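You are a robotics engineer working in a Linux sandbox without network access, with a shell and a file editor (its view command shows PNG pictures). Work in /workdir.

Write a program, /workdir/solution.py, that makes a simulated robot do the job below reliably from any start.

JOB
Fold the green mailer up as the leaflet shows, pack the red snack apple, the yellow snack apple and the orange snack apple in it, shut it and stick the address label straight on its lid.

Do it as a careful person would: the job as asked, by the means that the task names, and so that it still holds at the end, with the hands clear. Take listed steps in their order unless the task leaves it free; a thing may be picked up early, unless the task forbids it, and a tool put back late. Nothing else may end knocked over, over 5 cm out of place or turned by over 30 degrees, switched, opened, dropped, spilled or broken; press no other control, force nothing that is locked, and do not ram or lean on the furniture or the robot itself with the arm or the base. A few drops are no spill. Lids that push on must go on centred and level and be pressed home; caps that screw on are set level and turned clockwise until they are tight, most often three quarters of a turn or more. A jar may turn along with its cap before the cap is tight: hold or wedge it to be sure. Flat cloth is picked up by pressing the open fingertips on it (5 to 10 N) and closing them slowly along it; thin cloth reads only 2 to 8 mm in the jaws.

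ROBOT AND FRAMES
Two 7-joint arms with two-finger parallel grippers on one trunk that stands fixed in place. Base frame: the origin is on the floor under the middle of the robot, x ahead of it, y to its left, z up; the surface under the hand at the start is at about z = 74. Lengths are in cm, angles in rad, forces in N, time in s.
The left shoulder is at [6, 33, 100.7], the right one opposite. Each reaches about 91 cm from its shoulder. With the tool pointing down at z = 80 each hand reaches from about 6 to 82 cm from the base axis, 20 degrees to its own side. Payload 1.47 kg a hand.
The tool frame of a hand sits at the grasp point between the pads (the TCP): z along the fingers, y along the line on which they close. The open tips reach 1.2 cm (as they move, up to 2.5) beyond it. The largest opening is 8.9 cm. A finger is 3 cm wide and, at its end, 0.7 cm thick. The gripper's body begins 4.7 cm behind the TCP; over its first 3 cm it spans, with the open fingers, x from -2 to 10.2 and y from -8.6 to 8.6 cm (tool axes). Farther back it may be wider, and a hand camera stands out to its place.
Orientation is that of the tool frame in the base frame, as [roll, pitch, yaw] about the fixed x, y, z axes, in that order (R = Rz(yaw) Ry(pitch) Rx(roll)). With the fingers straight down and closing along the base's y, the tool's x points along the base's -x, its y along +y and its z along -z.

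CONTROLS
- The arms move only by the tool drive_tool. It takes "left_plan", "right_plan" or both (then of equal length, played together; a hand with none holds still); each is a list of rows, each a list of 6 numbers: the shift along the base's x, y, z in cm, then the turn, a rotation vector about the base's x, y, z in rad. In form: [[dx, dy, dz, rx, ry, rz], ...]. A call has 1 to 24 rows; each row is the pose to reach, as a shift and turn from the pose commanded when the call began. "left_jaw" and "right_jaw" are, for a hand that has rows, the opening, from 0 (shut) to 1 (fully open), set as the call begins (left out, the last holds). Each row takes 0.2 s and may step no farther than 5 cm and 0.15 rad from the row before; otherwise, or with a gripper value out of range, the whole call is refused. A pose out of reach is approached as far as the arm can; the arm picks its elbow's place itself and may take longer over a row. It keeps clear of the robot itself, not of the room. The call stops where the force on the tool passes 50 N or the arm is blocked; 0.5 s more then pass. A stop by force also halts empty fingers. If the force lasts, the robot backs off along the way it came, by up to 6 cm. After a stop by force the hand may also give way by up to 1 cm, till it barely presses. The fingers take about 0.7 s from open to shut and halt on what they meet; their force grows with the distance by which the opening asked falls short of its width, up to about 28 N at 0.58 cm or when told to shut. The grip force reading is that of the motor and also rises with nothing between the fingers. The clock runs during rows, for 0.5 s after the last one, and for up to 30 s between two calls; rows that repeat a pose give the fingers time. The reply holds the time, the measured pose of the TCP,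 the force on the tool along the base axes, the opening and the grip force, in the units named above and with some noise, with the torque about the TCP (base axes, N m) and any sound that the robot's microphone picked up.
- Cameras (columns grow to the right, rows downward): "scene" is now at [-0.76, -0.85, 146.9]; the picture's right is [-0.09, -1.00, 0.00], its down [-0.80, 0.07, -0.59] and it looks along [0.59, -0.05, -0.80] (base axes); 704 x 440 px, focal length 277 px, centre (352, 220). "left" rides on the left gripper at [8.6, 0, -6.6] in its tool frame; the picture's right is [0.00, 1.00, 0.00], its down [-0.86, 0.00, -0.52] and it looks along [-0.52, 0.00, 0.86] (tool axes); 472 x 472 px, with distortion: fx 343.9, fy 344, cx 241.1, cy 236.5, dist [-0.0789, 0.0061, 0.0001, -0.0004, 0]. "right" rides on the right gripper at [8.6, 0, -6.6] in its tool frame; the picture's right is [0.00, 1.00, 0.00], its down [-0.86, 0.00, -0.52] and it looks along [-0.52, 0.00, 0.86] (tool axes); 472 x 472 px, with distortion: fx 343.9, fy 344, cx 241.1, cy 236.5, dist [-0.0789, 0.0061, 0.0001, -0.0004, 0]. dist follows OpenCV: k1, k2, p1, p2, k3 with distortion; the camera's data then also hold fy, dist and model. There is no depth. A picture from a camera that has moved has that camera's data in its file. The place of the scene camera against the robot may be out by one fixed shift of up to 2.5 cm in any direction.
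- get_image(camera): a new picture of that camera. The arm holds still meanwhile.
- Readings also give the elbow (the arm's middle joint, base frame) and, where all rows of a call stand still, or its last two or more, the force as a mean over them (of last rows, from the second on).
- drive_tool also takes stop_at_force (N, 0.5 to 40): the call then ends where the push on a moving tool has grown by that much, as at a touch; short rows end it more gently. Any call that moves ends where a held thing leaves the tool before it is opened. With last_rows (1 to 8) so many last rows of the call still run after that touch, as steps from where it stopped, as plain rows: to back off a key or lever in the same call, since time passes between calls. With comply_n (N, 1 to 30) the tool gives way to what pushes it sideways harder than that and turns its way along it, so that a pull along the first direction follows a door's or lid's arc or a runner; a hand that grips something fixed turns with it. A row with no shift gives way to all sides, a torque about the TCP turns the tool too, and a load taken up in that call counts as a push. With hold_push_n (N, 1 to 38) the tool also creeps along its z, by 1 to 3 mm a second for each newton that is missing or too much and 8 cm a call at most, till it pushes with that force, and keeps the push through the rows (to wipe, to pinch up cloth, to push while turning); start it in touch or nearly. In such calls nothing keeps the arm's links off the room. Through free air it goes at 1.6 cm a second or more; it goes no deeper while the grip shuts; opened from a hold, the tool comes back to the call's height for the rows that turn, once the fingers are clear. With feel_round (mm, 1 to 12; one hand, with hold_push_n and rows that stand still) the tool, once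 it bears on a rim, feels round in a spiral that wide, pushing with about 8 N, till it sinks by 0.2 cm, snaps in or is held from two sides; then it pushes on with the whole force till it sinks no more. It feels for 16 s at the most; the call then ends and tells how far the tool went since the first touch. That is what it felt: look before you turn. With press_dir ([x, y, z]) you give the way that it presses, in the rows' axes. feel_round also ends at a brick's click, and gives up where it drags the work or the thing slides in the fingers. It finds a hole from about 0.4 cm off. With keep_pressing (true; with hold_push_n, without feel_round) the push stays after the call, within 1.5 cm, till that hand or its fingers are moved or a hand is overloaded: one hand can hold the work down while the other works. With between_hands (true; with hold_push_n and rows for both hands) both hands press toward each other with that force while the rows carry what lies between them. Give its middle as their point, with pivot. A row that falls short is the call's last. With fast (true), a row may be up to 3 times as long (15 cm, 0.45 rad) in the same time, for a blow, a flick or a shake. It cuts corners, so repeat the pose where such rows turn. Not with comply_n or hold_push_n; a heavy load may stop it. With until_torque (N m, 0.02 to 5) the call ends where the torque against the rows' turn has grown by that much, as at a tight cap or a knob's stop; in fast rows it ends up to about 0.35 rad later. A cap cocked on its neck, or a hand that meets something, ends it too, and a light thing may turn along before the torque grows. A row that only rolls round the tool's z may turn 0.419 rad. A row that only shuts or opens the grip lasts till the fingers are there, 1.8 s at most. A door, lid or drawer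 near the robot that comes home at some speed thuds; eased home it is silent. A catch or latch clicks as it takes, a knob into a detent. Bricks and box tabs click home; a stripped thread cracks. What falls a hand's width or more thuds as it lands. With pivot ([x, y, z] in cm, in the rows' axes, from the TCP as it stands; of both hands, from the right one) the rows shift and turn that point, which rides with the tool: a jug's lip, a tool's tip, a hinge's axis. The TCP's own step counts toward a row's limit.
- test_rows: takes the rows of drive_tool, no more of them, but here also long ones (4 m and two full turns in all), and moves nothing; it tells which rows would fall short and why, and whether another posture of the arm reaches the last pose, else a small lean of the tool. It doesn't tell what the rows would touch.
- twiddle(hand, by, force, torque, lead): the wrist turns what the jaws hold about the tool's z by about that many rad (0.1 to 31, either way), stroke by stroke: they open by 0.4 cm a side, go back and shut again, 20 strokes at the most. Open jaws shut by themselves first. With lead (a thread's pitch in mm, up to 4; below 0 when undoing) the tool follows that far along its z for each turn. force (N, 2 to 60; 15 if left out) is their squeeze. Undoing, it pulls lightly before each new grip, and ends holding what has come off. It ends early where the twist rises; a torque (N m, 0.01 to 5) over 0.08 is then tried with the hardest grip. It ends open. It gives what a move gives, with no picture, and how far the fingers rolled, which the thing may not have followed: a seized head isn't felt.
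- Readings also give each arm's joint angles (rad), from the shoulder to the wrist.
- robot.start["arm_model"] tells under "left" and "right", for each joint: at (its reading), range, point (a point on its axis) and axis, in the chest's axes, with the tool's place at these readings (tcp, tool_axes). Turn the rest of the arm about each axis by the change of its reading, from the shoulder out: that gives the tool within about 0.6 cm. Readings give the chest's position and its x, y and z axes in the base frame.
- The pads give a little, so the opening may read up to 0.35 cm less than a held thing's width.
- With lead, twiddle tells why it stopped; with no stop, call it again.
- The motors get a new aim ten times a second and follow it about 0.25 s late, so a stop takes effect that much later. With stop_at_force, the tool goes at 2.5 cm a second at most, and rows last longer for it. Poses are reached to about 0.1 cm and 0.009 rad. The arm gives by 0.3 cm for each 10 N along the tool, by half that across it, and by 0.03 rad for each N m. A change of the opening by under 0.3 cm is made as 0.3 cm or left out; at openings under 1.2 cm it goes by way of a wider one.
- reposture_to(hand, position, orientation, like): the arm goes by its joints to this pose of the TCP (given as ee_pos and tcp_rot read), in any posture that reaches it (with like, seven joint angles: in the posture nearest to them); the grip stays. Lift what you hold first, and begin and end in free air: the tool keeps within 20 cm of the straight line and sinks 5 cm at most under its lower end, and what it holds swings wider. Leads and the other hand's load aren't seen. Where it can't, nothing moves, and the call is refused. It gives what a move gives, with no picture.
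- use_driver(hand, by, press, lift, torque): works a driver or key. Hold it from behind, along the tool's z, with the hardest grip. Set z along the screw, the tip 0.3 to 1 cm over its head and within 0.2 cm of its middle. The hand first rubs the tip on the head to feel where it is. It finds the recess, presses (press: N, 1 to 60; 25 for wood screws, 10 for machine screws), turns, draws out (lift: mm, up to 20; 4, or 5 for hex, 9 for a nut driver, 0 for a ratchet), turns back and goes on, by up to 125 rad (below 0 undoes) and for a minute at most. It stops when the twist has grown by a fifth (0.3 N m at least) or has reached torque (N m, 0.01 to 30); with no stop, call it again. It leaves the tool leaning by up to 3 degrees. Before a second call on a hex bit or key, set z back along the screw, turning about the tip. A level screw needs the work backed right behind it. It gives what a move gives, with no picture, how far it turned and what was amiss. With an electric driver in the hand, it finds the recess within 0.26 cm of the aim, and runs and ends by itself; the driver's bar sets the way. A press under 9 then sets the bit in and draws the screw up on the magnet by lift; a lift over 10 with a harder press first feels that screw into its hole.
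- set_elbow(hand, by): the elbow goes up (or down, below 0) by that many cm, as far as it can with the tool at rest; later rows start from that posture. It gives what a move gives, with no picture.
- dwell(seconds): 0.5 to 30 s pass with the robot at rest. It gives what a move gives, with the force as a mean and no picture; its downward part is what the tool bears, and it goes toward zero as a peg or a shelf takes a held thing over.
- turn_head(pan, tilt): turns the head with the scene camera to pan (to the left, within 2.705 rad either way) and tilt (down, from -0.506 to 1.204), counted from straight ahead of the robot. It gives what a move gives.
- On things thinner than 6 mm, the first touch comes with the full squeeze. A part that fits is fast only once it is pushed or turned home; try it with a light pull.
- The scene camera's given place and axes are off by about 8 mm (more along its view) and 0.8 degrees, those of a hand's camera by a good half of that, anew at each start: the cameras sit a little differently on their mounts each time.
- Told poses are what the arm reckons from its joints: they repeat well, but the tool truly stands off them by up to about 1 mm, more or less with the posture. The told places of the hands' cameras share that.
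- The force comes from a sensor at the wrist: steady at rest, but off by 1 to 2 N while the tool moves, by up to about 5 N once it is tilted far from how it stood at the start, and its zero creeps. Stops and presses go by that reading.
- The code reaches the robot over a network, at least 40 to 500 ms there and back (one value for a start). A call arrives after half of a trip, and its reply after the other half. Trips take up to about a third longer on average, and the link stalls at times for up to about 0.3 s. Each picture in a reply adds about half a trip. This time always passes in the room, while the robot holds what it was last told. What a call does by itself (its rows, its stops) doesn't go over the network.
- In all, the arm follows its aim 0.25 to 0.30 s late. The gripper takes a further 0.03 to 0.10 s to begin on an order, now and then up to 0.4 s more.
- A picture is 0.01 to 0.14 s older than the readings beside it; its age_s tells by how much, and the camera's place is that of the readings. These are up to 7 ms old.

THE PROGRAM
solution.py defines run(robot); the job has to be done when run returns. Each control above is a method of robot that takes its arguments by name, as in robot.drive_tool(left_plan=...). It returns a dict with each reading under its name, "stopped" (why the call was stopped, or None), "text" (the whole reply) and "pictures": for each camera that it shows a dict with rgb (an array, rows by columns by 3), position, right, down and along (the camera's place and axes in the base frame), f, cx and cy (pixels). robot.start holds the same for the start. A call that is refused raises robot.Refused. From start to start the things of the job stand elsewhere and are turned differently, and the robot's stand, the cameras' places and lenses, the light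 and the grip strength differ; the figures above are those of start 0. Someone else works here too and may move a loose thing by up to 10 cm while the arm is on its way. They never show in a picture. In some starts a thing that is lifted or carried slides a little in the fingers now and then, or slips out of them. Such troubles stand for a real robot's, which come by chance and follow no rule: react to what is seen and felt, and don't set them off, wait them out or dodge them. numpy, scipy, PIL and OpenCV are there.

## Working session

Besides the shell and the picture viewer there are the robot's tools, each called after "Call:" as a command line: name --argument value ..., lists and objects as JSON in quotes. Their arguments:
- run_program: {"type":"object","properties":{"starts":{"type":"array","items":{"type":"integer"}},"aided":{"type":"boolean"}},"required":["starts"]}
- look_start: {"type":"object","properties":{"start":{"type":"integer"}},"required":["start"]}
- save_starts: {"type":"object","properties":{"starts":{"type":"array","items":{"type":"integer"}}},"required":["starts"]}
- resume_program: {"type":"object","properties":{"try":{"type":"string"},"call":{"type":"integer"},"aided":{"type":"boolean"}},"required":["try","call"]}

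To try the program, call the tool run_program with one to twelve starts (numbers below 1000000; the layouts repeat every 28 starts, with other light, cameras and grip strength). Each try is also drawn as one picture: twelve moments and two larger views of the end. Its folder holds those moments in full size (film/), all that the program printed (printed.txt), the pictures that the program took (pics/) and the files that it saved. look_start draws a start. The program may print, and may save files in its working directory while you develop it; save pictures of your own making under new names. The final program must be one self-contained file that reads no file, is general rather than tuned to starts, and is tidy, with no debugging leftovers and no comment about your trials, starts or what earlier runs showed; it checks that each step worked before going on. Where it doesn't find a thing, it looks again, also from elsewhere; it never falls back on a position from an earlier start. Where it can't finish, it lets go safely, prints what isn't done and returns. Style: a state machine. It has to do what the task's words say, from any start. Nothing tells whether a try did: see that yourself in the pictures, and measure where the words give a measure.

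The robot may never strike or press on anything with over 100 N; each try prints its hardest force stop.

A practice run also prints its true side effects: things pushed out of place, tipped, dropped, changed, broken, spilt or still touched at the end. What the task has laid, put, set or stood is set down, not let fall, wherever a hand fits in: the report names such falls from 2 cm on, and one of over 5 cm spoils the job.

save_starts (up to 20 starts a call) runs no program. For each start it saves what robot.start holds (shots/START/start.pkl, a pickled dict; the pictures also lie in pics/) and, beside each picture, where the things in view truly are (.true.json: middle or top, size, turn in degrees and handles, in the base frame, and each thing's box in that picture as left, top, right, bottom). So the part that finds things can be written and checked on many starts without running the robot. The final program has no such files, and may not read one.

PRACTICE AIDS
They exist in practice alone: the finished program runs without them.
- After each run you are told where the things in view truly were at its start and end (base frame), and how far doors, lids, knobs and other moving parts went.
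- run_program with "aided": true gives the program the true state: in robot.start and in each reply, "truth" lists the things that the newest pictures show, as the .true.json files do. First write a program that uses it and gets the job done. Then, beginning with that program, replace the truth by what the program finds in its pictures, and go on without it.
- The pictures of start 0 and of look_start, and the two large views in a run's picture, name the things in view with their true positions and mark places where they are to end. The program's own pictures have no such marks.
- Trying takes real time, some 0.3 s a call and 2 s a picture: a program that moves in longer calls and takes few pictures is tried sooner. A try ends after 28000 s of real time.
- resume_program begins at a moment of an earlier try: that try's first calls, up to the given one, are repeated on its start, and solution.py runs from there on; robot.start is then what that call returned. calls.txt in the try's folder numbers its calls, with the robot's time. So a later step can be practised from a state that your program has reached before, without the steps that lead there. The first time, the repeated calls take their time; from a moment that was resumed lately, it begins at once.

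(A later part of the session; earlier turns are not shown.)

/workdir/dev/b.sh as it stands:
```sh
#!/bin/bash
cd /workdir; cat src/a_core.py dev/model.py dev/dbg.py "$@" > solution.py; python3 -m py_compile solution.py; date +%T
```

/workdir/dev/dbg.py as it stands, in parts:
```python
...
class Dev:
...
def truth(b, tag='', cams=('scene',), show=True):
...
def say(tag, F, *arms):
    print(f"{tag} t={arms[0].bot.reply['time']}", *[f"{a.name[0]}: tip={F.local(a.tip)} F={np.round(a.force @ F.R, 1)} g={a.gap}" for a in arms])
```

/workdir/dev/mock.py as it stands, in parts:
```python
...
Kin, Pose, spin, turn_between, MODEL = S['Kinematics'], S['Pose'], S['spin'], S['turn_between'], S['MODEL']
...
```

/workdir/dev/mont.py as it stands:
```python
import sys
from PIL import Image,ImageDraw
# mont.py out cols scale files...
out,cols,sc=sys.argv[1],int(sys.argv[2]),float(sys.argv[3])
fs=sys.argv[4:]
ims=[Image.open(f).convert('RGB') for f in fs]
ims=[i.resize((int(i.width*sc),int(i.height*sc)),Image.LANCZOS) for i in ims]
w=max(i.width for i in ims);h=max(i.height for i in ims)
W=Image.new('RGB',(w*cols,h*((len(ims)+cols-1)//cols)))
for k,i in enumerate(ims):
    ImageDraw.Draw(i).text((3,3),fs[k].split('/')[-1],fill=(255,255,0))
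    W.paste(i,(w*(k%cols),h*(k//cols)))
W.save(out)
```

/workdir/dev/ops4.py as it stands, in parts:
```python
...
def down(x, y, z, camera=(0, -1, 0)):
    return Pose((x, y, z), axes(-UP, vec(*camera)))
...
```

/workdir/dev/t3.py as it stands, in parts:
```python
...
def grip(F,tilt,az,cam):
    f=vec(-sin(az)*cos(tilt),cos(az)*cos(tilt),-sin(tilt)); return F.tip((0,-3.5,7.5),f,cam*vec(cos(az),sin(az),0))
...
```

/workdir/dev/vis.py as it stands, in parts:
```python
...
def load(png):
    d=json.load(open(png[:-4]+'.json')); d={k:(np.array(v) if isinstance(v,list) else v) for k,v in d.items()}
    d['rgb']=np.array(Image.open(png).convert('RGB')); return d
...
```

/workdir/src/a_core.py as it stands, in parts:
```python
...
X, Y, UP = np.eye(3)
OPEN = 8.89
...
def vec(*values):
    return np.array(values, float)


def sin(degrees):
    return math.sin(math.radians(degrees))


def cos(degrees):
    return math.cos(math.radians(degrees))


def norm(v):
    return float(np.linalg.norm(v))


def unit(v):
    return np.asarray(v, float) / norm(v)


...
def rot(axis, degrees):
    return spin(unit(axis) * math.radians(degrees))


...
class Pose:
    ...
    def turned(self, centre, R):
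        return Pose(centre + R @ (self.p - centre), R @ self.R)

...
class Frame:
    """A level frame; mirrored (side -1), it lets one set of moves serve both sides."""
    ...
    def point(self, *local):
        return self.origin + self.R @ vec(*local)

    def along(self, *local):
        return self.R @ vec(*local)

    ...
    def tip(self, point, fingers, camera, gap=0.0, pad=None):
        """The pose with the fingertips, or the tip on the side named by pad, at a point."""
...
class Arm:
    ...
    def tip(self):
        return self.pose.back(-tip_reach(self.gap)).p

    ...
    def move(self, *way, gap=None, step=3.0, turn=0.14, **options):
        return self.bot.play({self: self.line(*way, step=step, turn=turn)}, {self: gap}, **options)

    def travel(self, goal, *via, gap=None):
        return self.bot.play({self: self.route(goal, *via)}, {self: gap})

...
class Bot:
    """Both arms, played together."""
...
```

Call:
resume_program --try "runs/037_start7" --call 285 --aided true

```text
start 7: the program ran to its end; ended at 610 s after 49 calls; force stops 0; side effects: apple label feed tipped; apple label is still touched; apple mailer lid is still touched; picture: runs/038_start7/film.png
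truly, at the start (base frame, cm): green mailer middle [48.4, 3.6, 74.1], turned -105.0 degrees; snack apple middle [48.2, -34.5, 76.5], turned -3.0 degrees; green mailer inside top [48.8, 3.5, 74.3], turned -105.0 degrees; snack apple middle [62.7, -37.9, 76.6], turned -105.0 degrees; snack apple middle [61.9, -20.2, 76.6], turned -143.0 degrees; address label middle [60.8, 35.2, 81.5], turned -94.0 degrees; green mailer front wall middle [39.4, 6.0, 74.1], turned to 0.0 degrees (shut 90.0, open 0.0); green mailer left front ear middle [42.8, 18.2, 74.1], turned to -0.0 degrees (shut 90.0, open 0.0); green mailer left outer wall middle [52.0, 16.9, 74.1], turned to -0.0 degrees (shut 90.0, open 0.0); green mailer back wall middle [57.4, 1.1, 74.1], turned to -0.0 degrees (shut 90.0, open 0.0); green mailer left wall top middle [53.0, 20.5, 74.1], turned to 0.0 degrees (shut 90.0, open 0.0); green mailer left back ear middle [60.6, 13.3, 74.1], turned to 0.0 degrees (shut 90.0, open 0.0); green mailer right inner wall middle [42.8, -17.0, 74.1], turned to 0.0 degrees (shut 90.0, open 0.0); green mailer right front ear middle [36.2, -6.2, 74.1], turned to -0.0 degrees (shut 90.0, open 0.0); green mailer left inner wall middle [54.0, 24.1, 74.1], turned to 0.0 degrees (shut 90.0, open 0.0); green mailer right outer wall middle [44.8, -9.7, 74.1], turned to -0.0 degrees (shut 90.0, open 0.0)
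truly, at the end (base frame, cm): green mailer middle [47.4, -8.7, 74.1], turned -88.0 degrees; address label middle [62.6, 35.0, 92.0], turned -94.0 degrees; label feeder middle [62.0, 35.1, 87.0], turned -94.0 degrees; green mailer left wall top middle [47.1, 1.3, 81.1], turned to 81.8 degrees (shut 90.0, open 0.0); green mailer lid middle [48.3, -8.7, 84.1], turned to 56.6 degrees (shut 90.0, open 0.0); green mailer tuck flap middle [40.6, -8.9, 86.1], turned to 51.9 degrees (shut 90.0, open 0.0); green mailer front wall middle [41.6, -8.9, 77.6], turned to 90.6 degrees (shut 90.0, open 0.0)
truly, parts that move: green mailer front wall turns from 90 (shut) to 0 (open) degrees: 0 at the start, 0 to 91.1 on the way, 90.6 at the end; green mailer left front ear turns from 90 (shut) to 0 (open) degrees: -0 at the start, -0 to 89.5 on the way, 89.5 at the end; green mailer left outer wall turns from 90 (shut) to 0 (open) degrees: -0 at the start, -0 to 89.7 on the way, 89.7 at the end; green mailer back wall turns from 90 (shut) to 0 (open) degrees: -0 at the start, -0 to 91.1 on the way, 91.1 at the end; green mailer left wall top turns from 90 (shut) to 0 (open) degrees: 0 at the start, 0 to 81.8 on the way, 81.8 at the end; green mailer left back ear turns from 90 (shut) to 0 (open) degrees: 0 at the start, 0 to 89.5 on the way, 89.5 at the end; green mailer right inner wall turns from 90 (shut) to 0 (open) degrees: 0 at the start, 0 to 98.7 on the way, 97.1 at the end; green mailer right front ear turns from 90 (shut) to 0 (open) degrees: -0 at the start, -0 to 89.5 on the way, 89.5 at the end
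0, 74.1, -91.0, 0) Linner=98 Louter=90 Ltop=81 Lwing=94 Rtop=82 Rwing=103 back=91 front=90 lid=48 tuck flap=94
cap t=556.8 l: tip=[-0.65  7.57  5.09] F=[ 0.8  1.2 -0.2] g=0.0 r: tip=[ 0.94 -0.93  9.79] F=[ 0.3 -2.8  2.6] g=7.08
ANG  (48.4, -9.0, 74.1, -90.0, 0) Linner=98 Ltop=81 Lwing=94 Rinner=98 Rtop=82 Rwing=103 back=91 front=90 lid=51 tuck flap=113
cap t=559.1 l: tip=[-0.62  7.49  5.08] F=[ 0.9  0.2 -0.8] g=0.0 r: tip=[ 0.89 -1.2   9.19] F=[ 1.5  1.4 10.8] g=6.87
ANG  (48.3, -8.9, 74.1, -90.0, 0) Linner=98 Ltop=81 Lwing=94 Rinner=98 Rtop=82 Rwing=103 back=91 front=90 lid=58 tuck flap=115
eased t=561.2 l: tip=[-0.62  7.51  5.07] F=[ 1.   0.2 -0.7] g=0.0 r: tip=[ 0.92 -1.97  9.43] F=[-0.5  1.3  3.3] g=8.55
ANG  (48.3, -8.9, 74.1, -90.0, 0) Linner=98 Ltop=81 Lwing=94 Rinner=98 Rtop=82 Rwing=103 back=91 front=89 lid=55 tuck flap=94
ANG tucked (48.2, -9.0, 74.1, -90.0, 0) LfrontE=90 Linner=98 Louter=90 Ltop=81 Lwing=94 Rtop=82 Rwing=103 back=91 lid=32 tuck flap=65
pressed t=571.0 l: tip=[-0.55  7.48  5.11] F=[ 1.4  0.3 -0.9] g=0.0 r: tip=[-0.64 -3.04  7.75] F=[ 0.2 -1.6  4.6] g=0.0
ANG  (47.9, -8.9, 74.1, -87.0, 0) LfrontE=90 Linner=98 Ltop=82 Lwing=94 Rinner=97 Rtop=82 back=91 front=91 lid=87 tuck flap=48
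ANG shut (47.9, -8.9, 74.1, -87.0, 0) LbackE=90 LfrontE=90 Linner=98 Louter=90 Ltop=82 Lwing=94 Rinner=97 Router=90 Rtop=82 Rwing=90 back=91 front=91 lid=50 tuck flap=51
ANG at (47.5, -8.7, 74.1, -88.0, 0) Louter=90 Ltop=82 Lwing=94 Rinner=97 Router=90 Rtop=82 Rwing=90 back=91 front=91 lid=57 tuck flap=52
label t=594.6 l: tip=[ 0.88 -3.81  8.72] F=[ 2.4 -2.3 11.1] g=0.09
ANG grip (47.5, -8.7, 74.1, -88.0, 0) Louter=90 Ltop=82 Lwing=94 Rinner=97 Router=90 Rtop=82 Rwing=90 back=91 front=91 lid=57 tuck flap=52
peel t=596.5 l: tip=[ 0.87 -3.77  8.81] F=[-0.1  4.8 -7.8] g=0.03
(60.8, 35.1, 82.3, -94.0, 0)
peel t=598.0 l: tip=[ 0.97 -3.72  9.29] F=[  0.9   4.3 -16.3] g=0.09
(60.8, 35.1, 82.7, -94.0, 2)
peel t=599.8 l: tip=[ 0.99 -3.24 10.76] F=[  0.6   3.9 -17.2] g=0.09
(61.2, 35.0, 83.7, -94.0, 11)
peel t=601.5 l: tip=[ 0.94 -2.62 12.14] F=[  1.    2.1 -17.1] g=0.09
(61.8, 35.0, 84.6, -94.0, 21)
peel t=603.4 l: tip=[ 0.94 -1.52 14.45] F=[  0.1  -1.  -20.2] g=0.27
(62.4, 35.0, 85.7, -94.0, 41)
peel t=606.4 l: tip=[ 0.88 -0.96 17.05] F=[  1.   -0.8 -23. ] g=0.57
(62.6, 35.0, 88.0, -94.0, 48)
peel t=608.9 l: tip=[ 0.88 -0.96 21.03] F=[  1.5  -0.8 -22.7] g=0.57
(62.6, 35.0, 92.0, -94.0, 48)
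ANG end (47.4, -8.7, 74.1, -88.0, 0) Ltop=82 front=91 lid=57 tuck flap=52
```

```bash
cd /workdir && head -3 runs/038_start7/printed.txt | cut -c1-200; cd runs/038_start7/pics; ls *.png | tail -22 | tr '\n' ' '; F=$(ls *.png | tail -22); cd /workdir; python3 dev/mont.py dev/m.png 4 0.85 $(for f in $F; do echo runs/038_start7/pics/$f; done | grep -v scene | head -16)
```

```text
cap t=555.3 l: tip=[-0.63  7.53  5.08] F=[ 1.2  0.5 -0.7] g=0.0 r: tip=[ 0.9  -2.05 11.1 ] F=[-1.1 -1.6  2.3] g=7.08
ANG  (48.3, -9.0, 74.1, -91.0, 0) Linner=98 Louter=90 Ltop=81 Lwing=94 Rtop=82 Rwing=103 back=91 front=90 lid=48 tuck flap=94
cap t=556.8 l: tip=[-0.65  7.57  5.09] F=[ 0.8  1.2 -0.2] g=0.0 r: tip=[ 0.94 -0.93  9.79] F=[ 0.3 -2.8  2.6] g=7.08
343_right.png 345_right.png 347_right.png 349_right.png 351_right.png 352_scene.png 356_right.png 359_right.png 360_scene.png 361_left.png 367_left.png 370_left.png 371_right.png 373_right.png 375_right.png 377_right.png 379_right.png 381_right.png 384_right.png 386_right.png 387_scene.png 388_left.png 
```

View /workdir/dev/m.png

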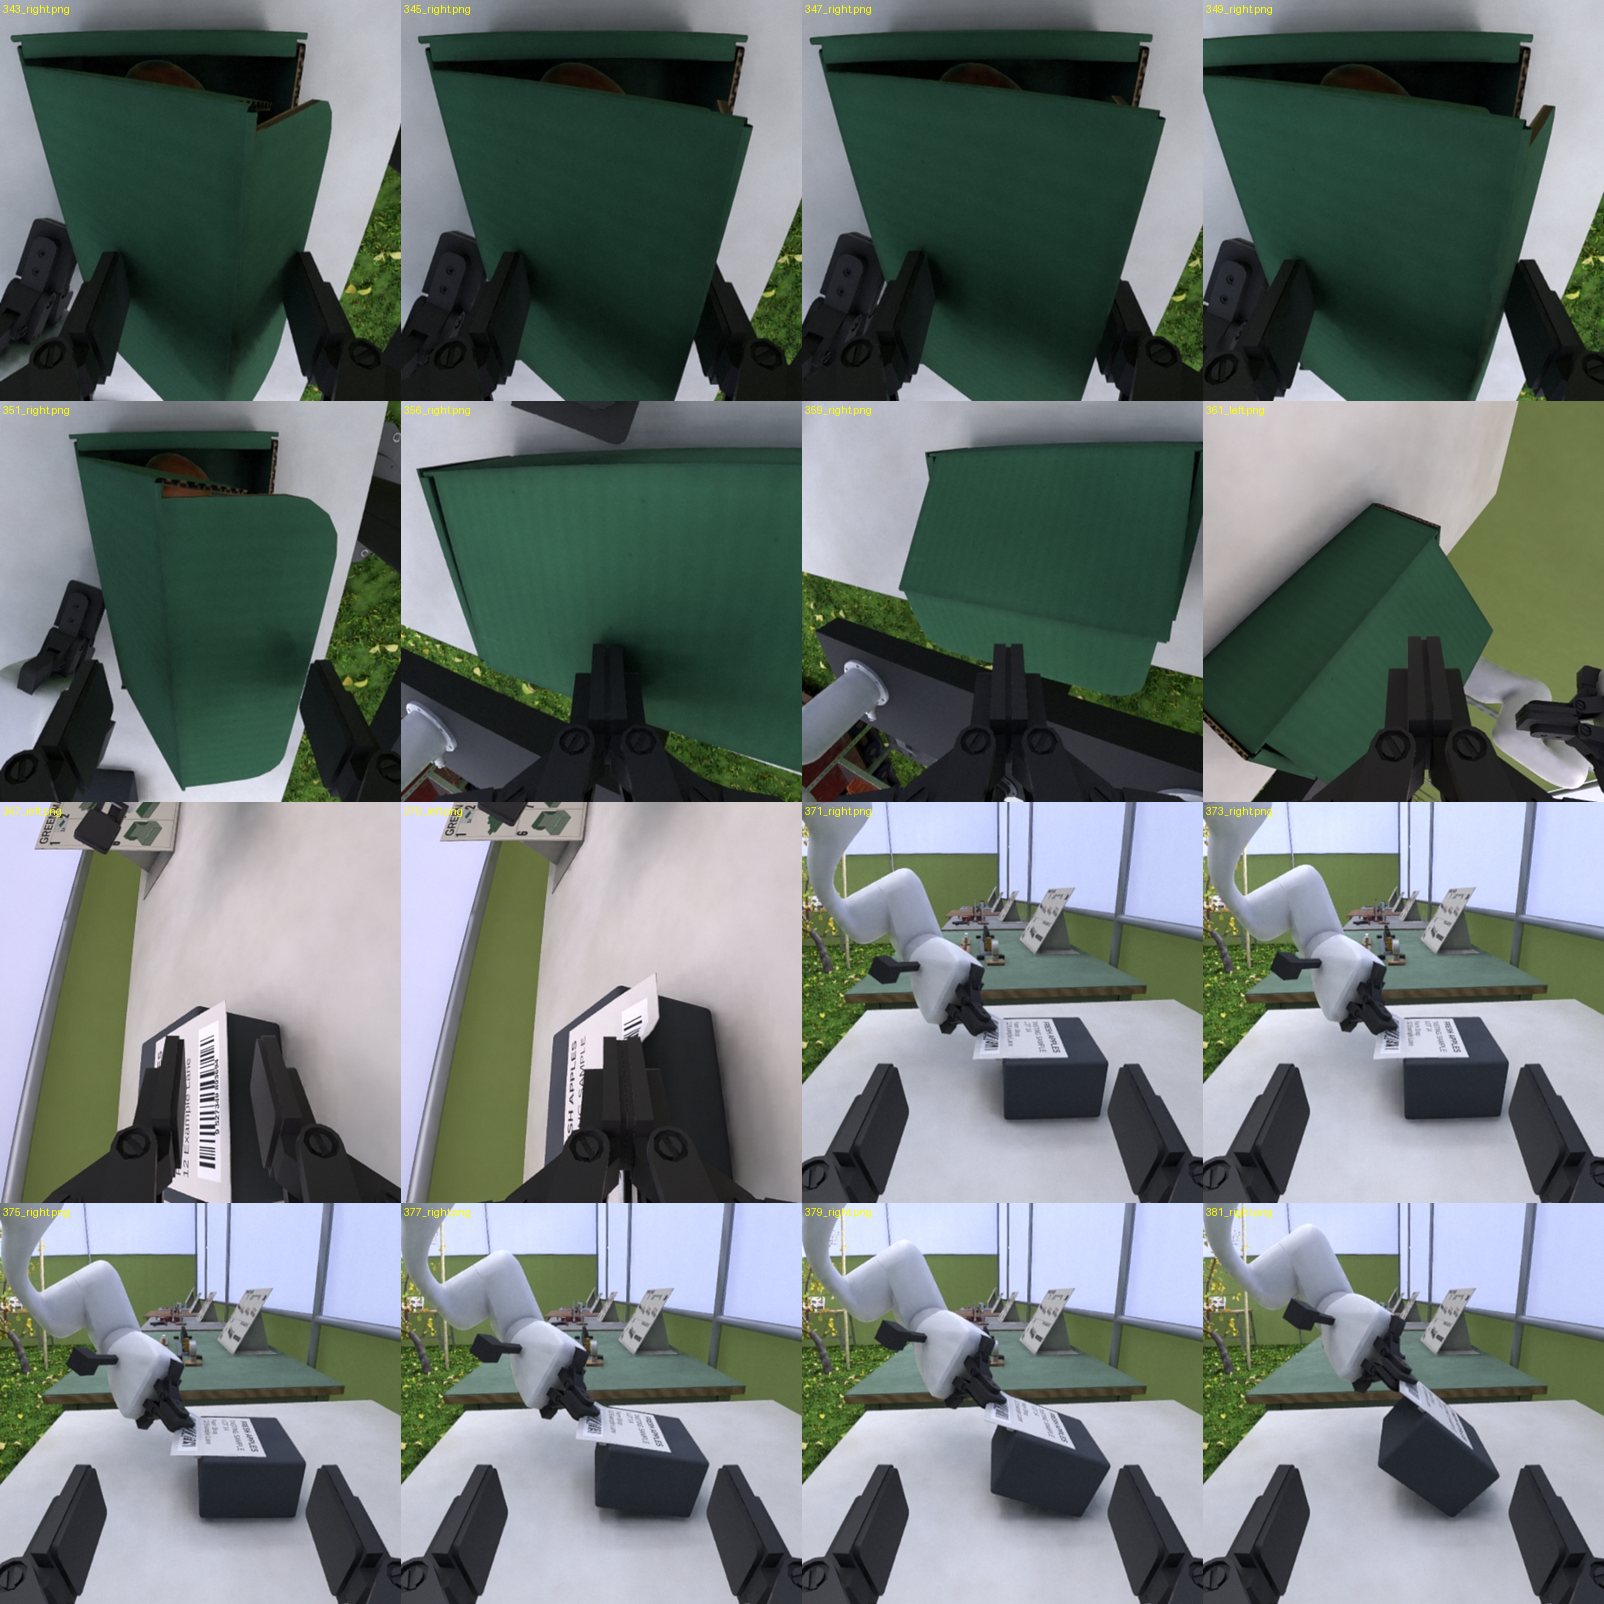

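```bash
cd /workdir && cat dev/vis.py; cat > dev/t4.py <<'E'
exec(open('src/a_core.py').read())
import json
from PIL import Image
F=Frame(60.8,35.2,-94)
def cam(p):
    j=json.load(open(p+'.json')); j=j.get('camera',j); return j
def proj(j,P):
    R=np.array([j['right'],j['down'],j['along']]); Q=(np.array(P)-j['position'])@R.T
    Km=np.array([[j.get('fx',j.get('f')),0,j['cx']],[0,j.get('fy',j.get('f')),j['cy']],[0,0,1]])
    return cv2.projectPoints(Q,np.zeros(3),np.zeros(3),Km,np.array(j.get('dist',[0]*5),float))[0].reshape(-1,2)
out=[]
for p,box in (('runs/038_start7/pics/371_right',(180,220,380,400)),('runs/038_start7/pics/367_left',(140,210,360,408))):
    j=cam(p); im=cv2.imread(p+'.png'); x0,y0,x1,y1=box; s=800/(x1-x0); im=cv2.resize(im[y0:y1,x0:x1],None,fx=s,fy=s,interpolation=cv2.INTER_CUBIC)
    im=(255*(im/255.)**0.55).astype(np.uint8)
    for y in range(-5,11):
        for x in (5,6):
            u=(proj(j,[F.point(x,y,7.5)])[0]+.5-(x0,y0))*s; cv2.circle(im,tuple(u.astype(int)),2,(0,0,255) if y%5 else (0,200,0),-1)
    out.append(im[:715,:800])
cv2.imwrite('dev/m.png',np.hstack(out))
E
python3 dev/t4.py
```

```text
import numpy as np, cv2, json, pickle
from PIL import Image
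def load(png):
    d=json.load(open(png[:-4]+'.json')); d={k:(np.array(v) if isinstance(v,list) else v) for k,v in d.items()}
    d['rgb']=np.array(Image.open(png).convert('RGB')); return d
def project(c,P):
    Q=(np.asarray(P,float)-c['position'])@np.column_stack([c['right'],c['down'],c['along']])
    z=np.maximum(Q[...,2],1e-3); x=Q[...,0]/z; y=Q[...,1]/z
    if 'dist' in c:
        k1,k2,p1,p2,k3=c['dist']; r=np.minimum(x*x+y*y,2.5); g=1+r*(k1+r*(k2+r*k3))
        x,y=x*g+2*p1*x*y+p2*(r+2*x*x),y*g+p1*(r+2*y*y)+2*p2*x*y
    return np.stack([c['cx']+c['f']*x,c['cy']+c.get('fy',c['f'])*y],-1)
def rect(c,fn,us,vs):
    U,V=np.meshgrid(us,vs); uv=project(c,fn(U,V)).astype(np.float32)
    return cv2.remap(c['rgb'],uv[...,0]-0.5,uv[...,1]-0.5,cv2.INTER_LINEAR)
```

View /workdir/dev/m.png

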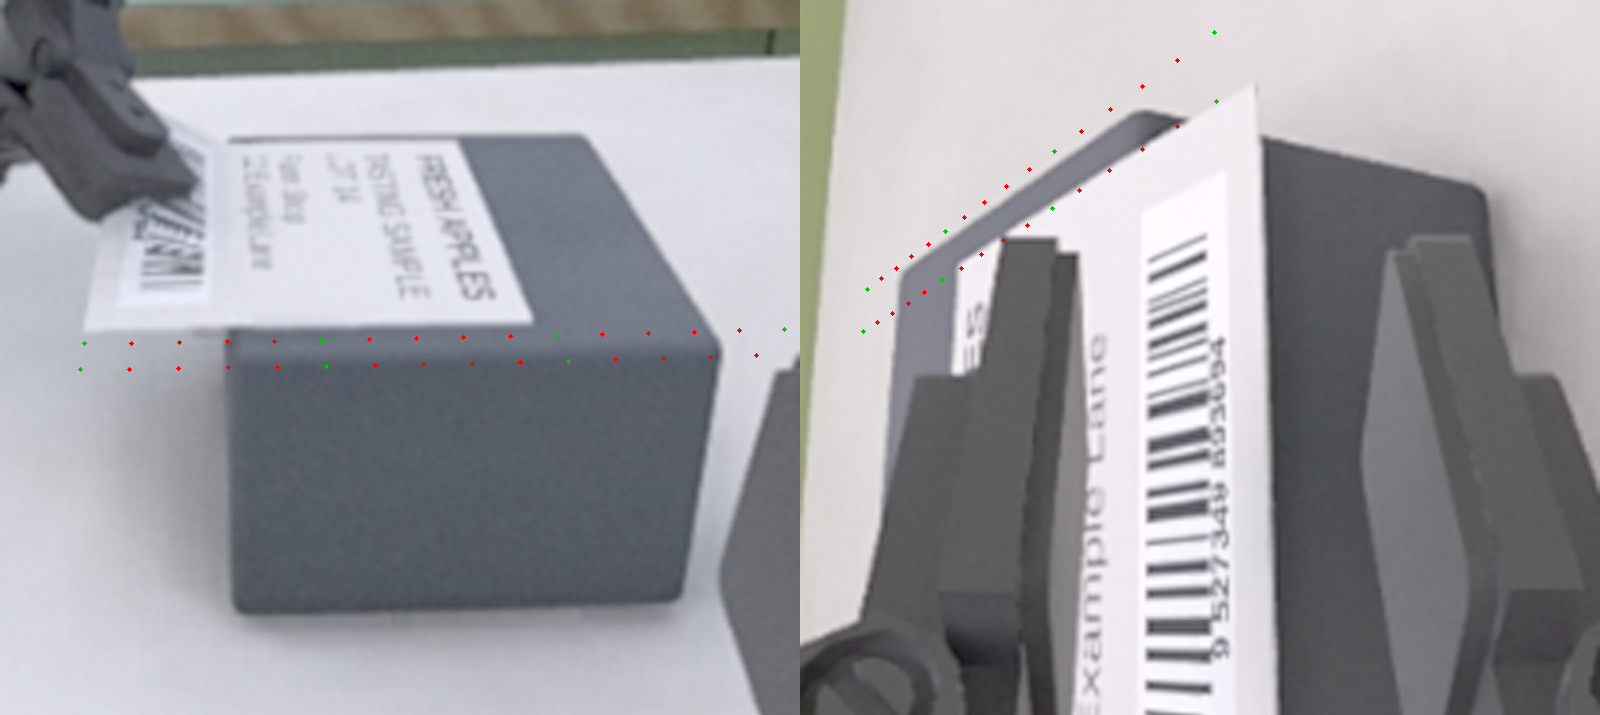

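```bash
cd /workdir && python3 - <<'E'
import cv2,numpy as np
out=[]
for p,box in (('379_right',(180,160,380,360)),('381_right',(190,150,390,350)),('386_right',(200,60,400,260)),('388_left',(120,150,400,430))):
    im=cv2.imread('runs/038_start7/pics/'+p+'.png'); x0,y0,x1,y1=box; im=cv2.resize(im[y0:y1,x0:x1],(700,700),interpolation=cv2.INTER_CUBIC)
    out.append((255*(im/255.)**0.55).astype(np.uint8))
cv2.imwrite('dev/m.png',np.vstack([np.hstack(out[:2]),np.hstack(out[2:])]))
E
grep -h -A12 -i 'label' runs/038_start7/pics/386_right.true.json 2>/dev/null | head -5; ls runs/038_start7 runs/038_start7/film | head -30
```

```text
runs/038_start7:
calls.txt
film
film.png
pics
printed.txt
solution.py

runs/038_start7/film:
00_398s.png
01_420s.png
02_444s.png
03_469s.png
04_494s.png
05_524s.png
06_555s.png
07_564s.png
08_575s.png
09_606s.png
10_609s.png
11_610s.png
```

View /workdir/dev/m.png

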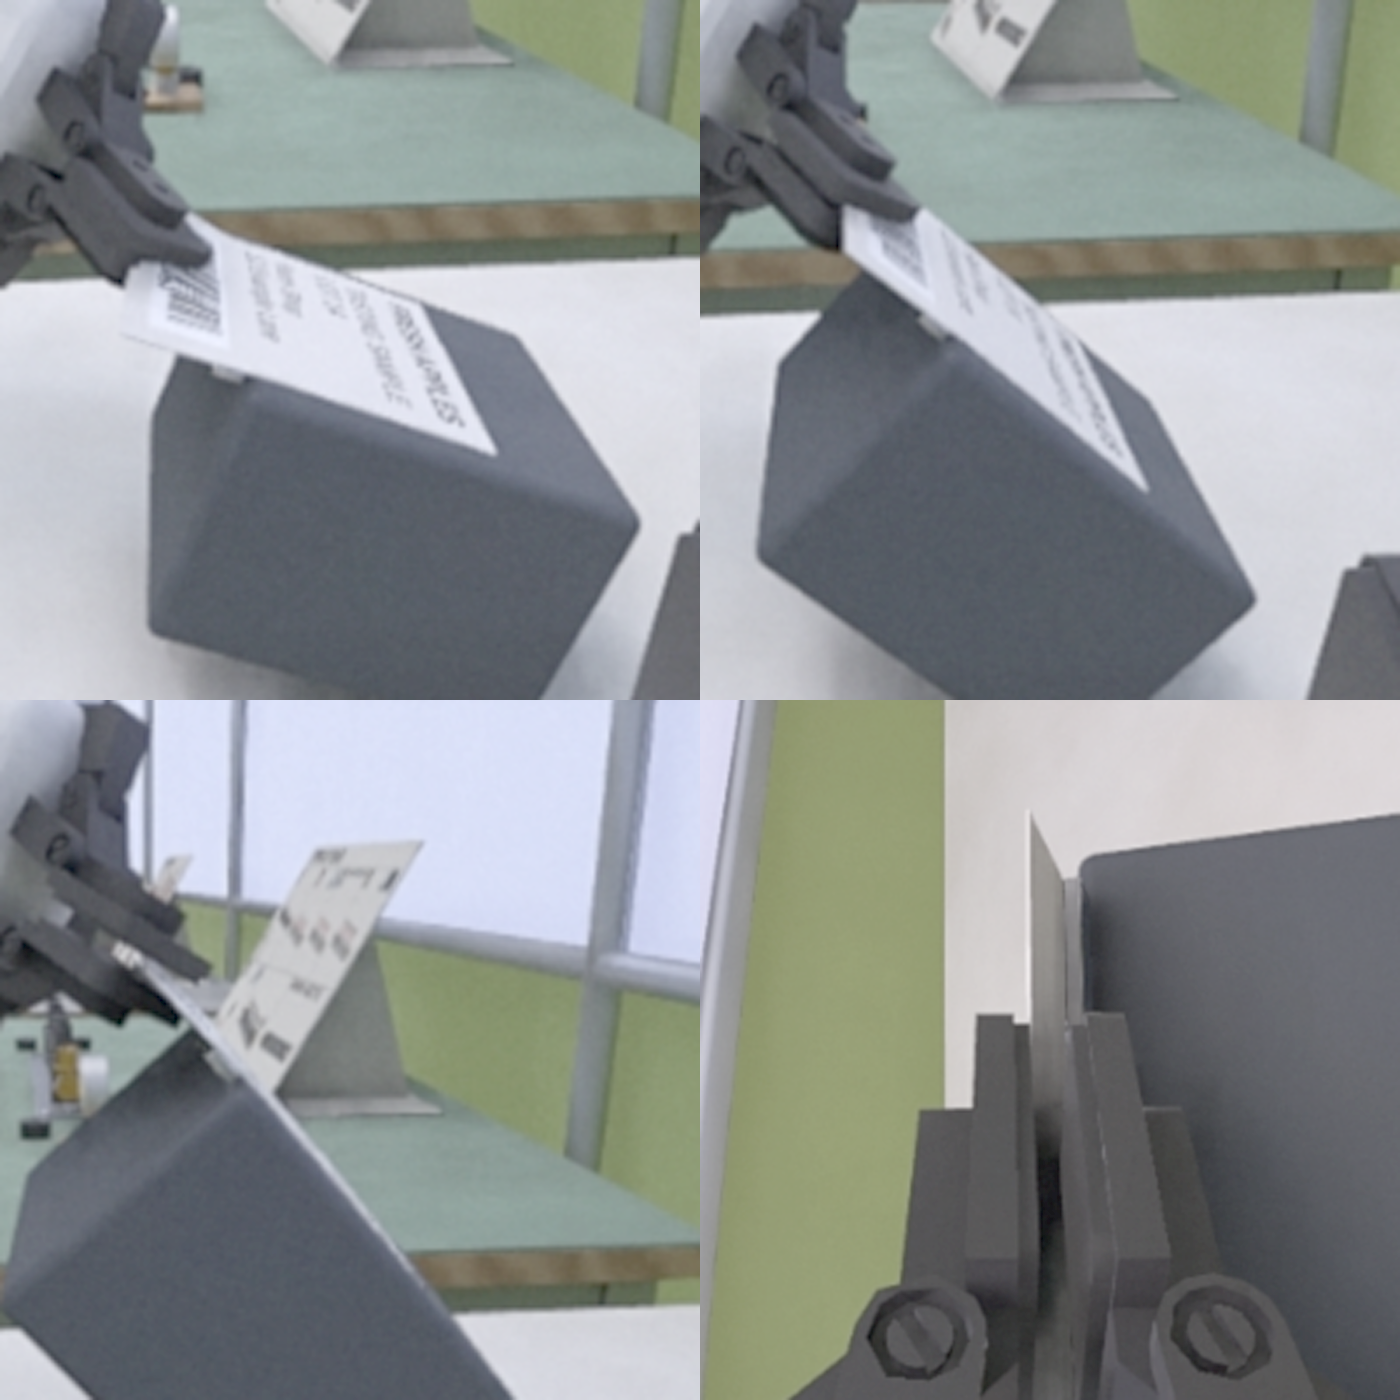

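```bash
cd /workdir
cat > dev/r.py <<'E'
def look(p, at, up=UP):
    a = unit(vec(*at) - vec(*p)); r = unit(np.cross(a, up)); d = np.cross(a, r)
    R = np.column_stack([r, d, a]) @ np.array([[0, 1, 0], [-0.856, 0, -0.517], [-0.517, 0, 0.856]])
    return Pose(vec(*p) - R @ vec(8.6, 0, -6.6), R)
def label_grip(F, bend, az=55, y=-3.3):
    d = vec(0, cos(bend), -sin(bend)); f, c = X * sin(az) + d * cos(az), X * cos(az) - d * sin(az)
    return F.tip(vec(0, -2.9, 7.5) + (y + 2.9) * d + 1.5 * c, f, c)
def run(robot):
    b = Bot(Dev(robot)); L, R = b.arms
    l = truth(b).get('L', (60.8, 35.2, 0, -94)); label = Frame(l[0], l[1], l[3])
    v = {60.8: 'A', 61.0: 'B', 61.7: 'C', 54.7: 'D'}[l[0]]
    bend = {'A': 8, 'B': 8, 'C': 30, 'D': 8}[v]
    L.travel(down(40, 38, 102, (1, 0, 0)))
    R.travel(look(label.point(30, -5, 19), label.point(0, -2, 12), UP), vec(50, -20, 105), gap=OPEN)
    g = label_grip(label, bend)
    L.travel(g + label.along(-2, -6, 5), gap=2.8); L.move(g + label.along(0, -3, 0.2 + bend / 30)); L.move(g, step=1); say(v, label, L); L.grip(0); say('label', label, L); truth(b, 'grip', ('left', 'right'), False)
    if v == 'A': way = [g + label.along(0, -y, y * 0.1) for y in (0.3, 0.6, 1, 2, 4, 8, 10)]
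    if v in 'BC': way = [g + label.along(0, 0.15 * z, z) for z in (0.3, 0.6, 1, 2, 3.5, 6, 10)]
    if v == 'D':
        h = label.point(0, -2.7, 7.5); way = [g.turned(h, rot(label.along(1, 0, 0), -a)) for a in (25, 50, 70)]
        way += [way[-1] + label.along(0, 0.8 * z, z) for z in (0.5, 1, 2, 4)]
    for p in way:
        L.move(p, step=0.6); say('peel', label, L); print(truth(b, '', ('right',), False).get('L'))
        if norm(L.force) > 25: break
E
dev/b.sh dev/ops4.py dev/r.py; python3 dev/mock.py | grep -E '#|time'
```

```text
12:14:24
time 28.0 calls 15
```

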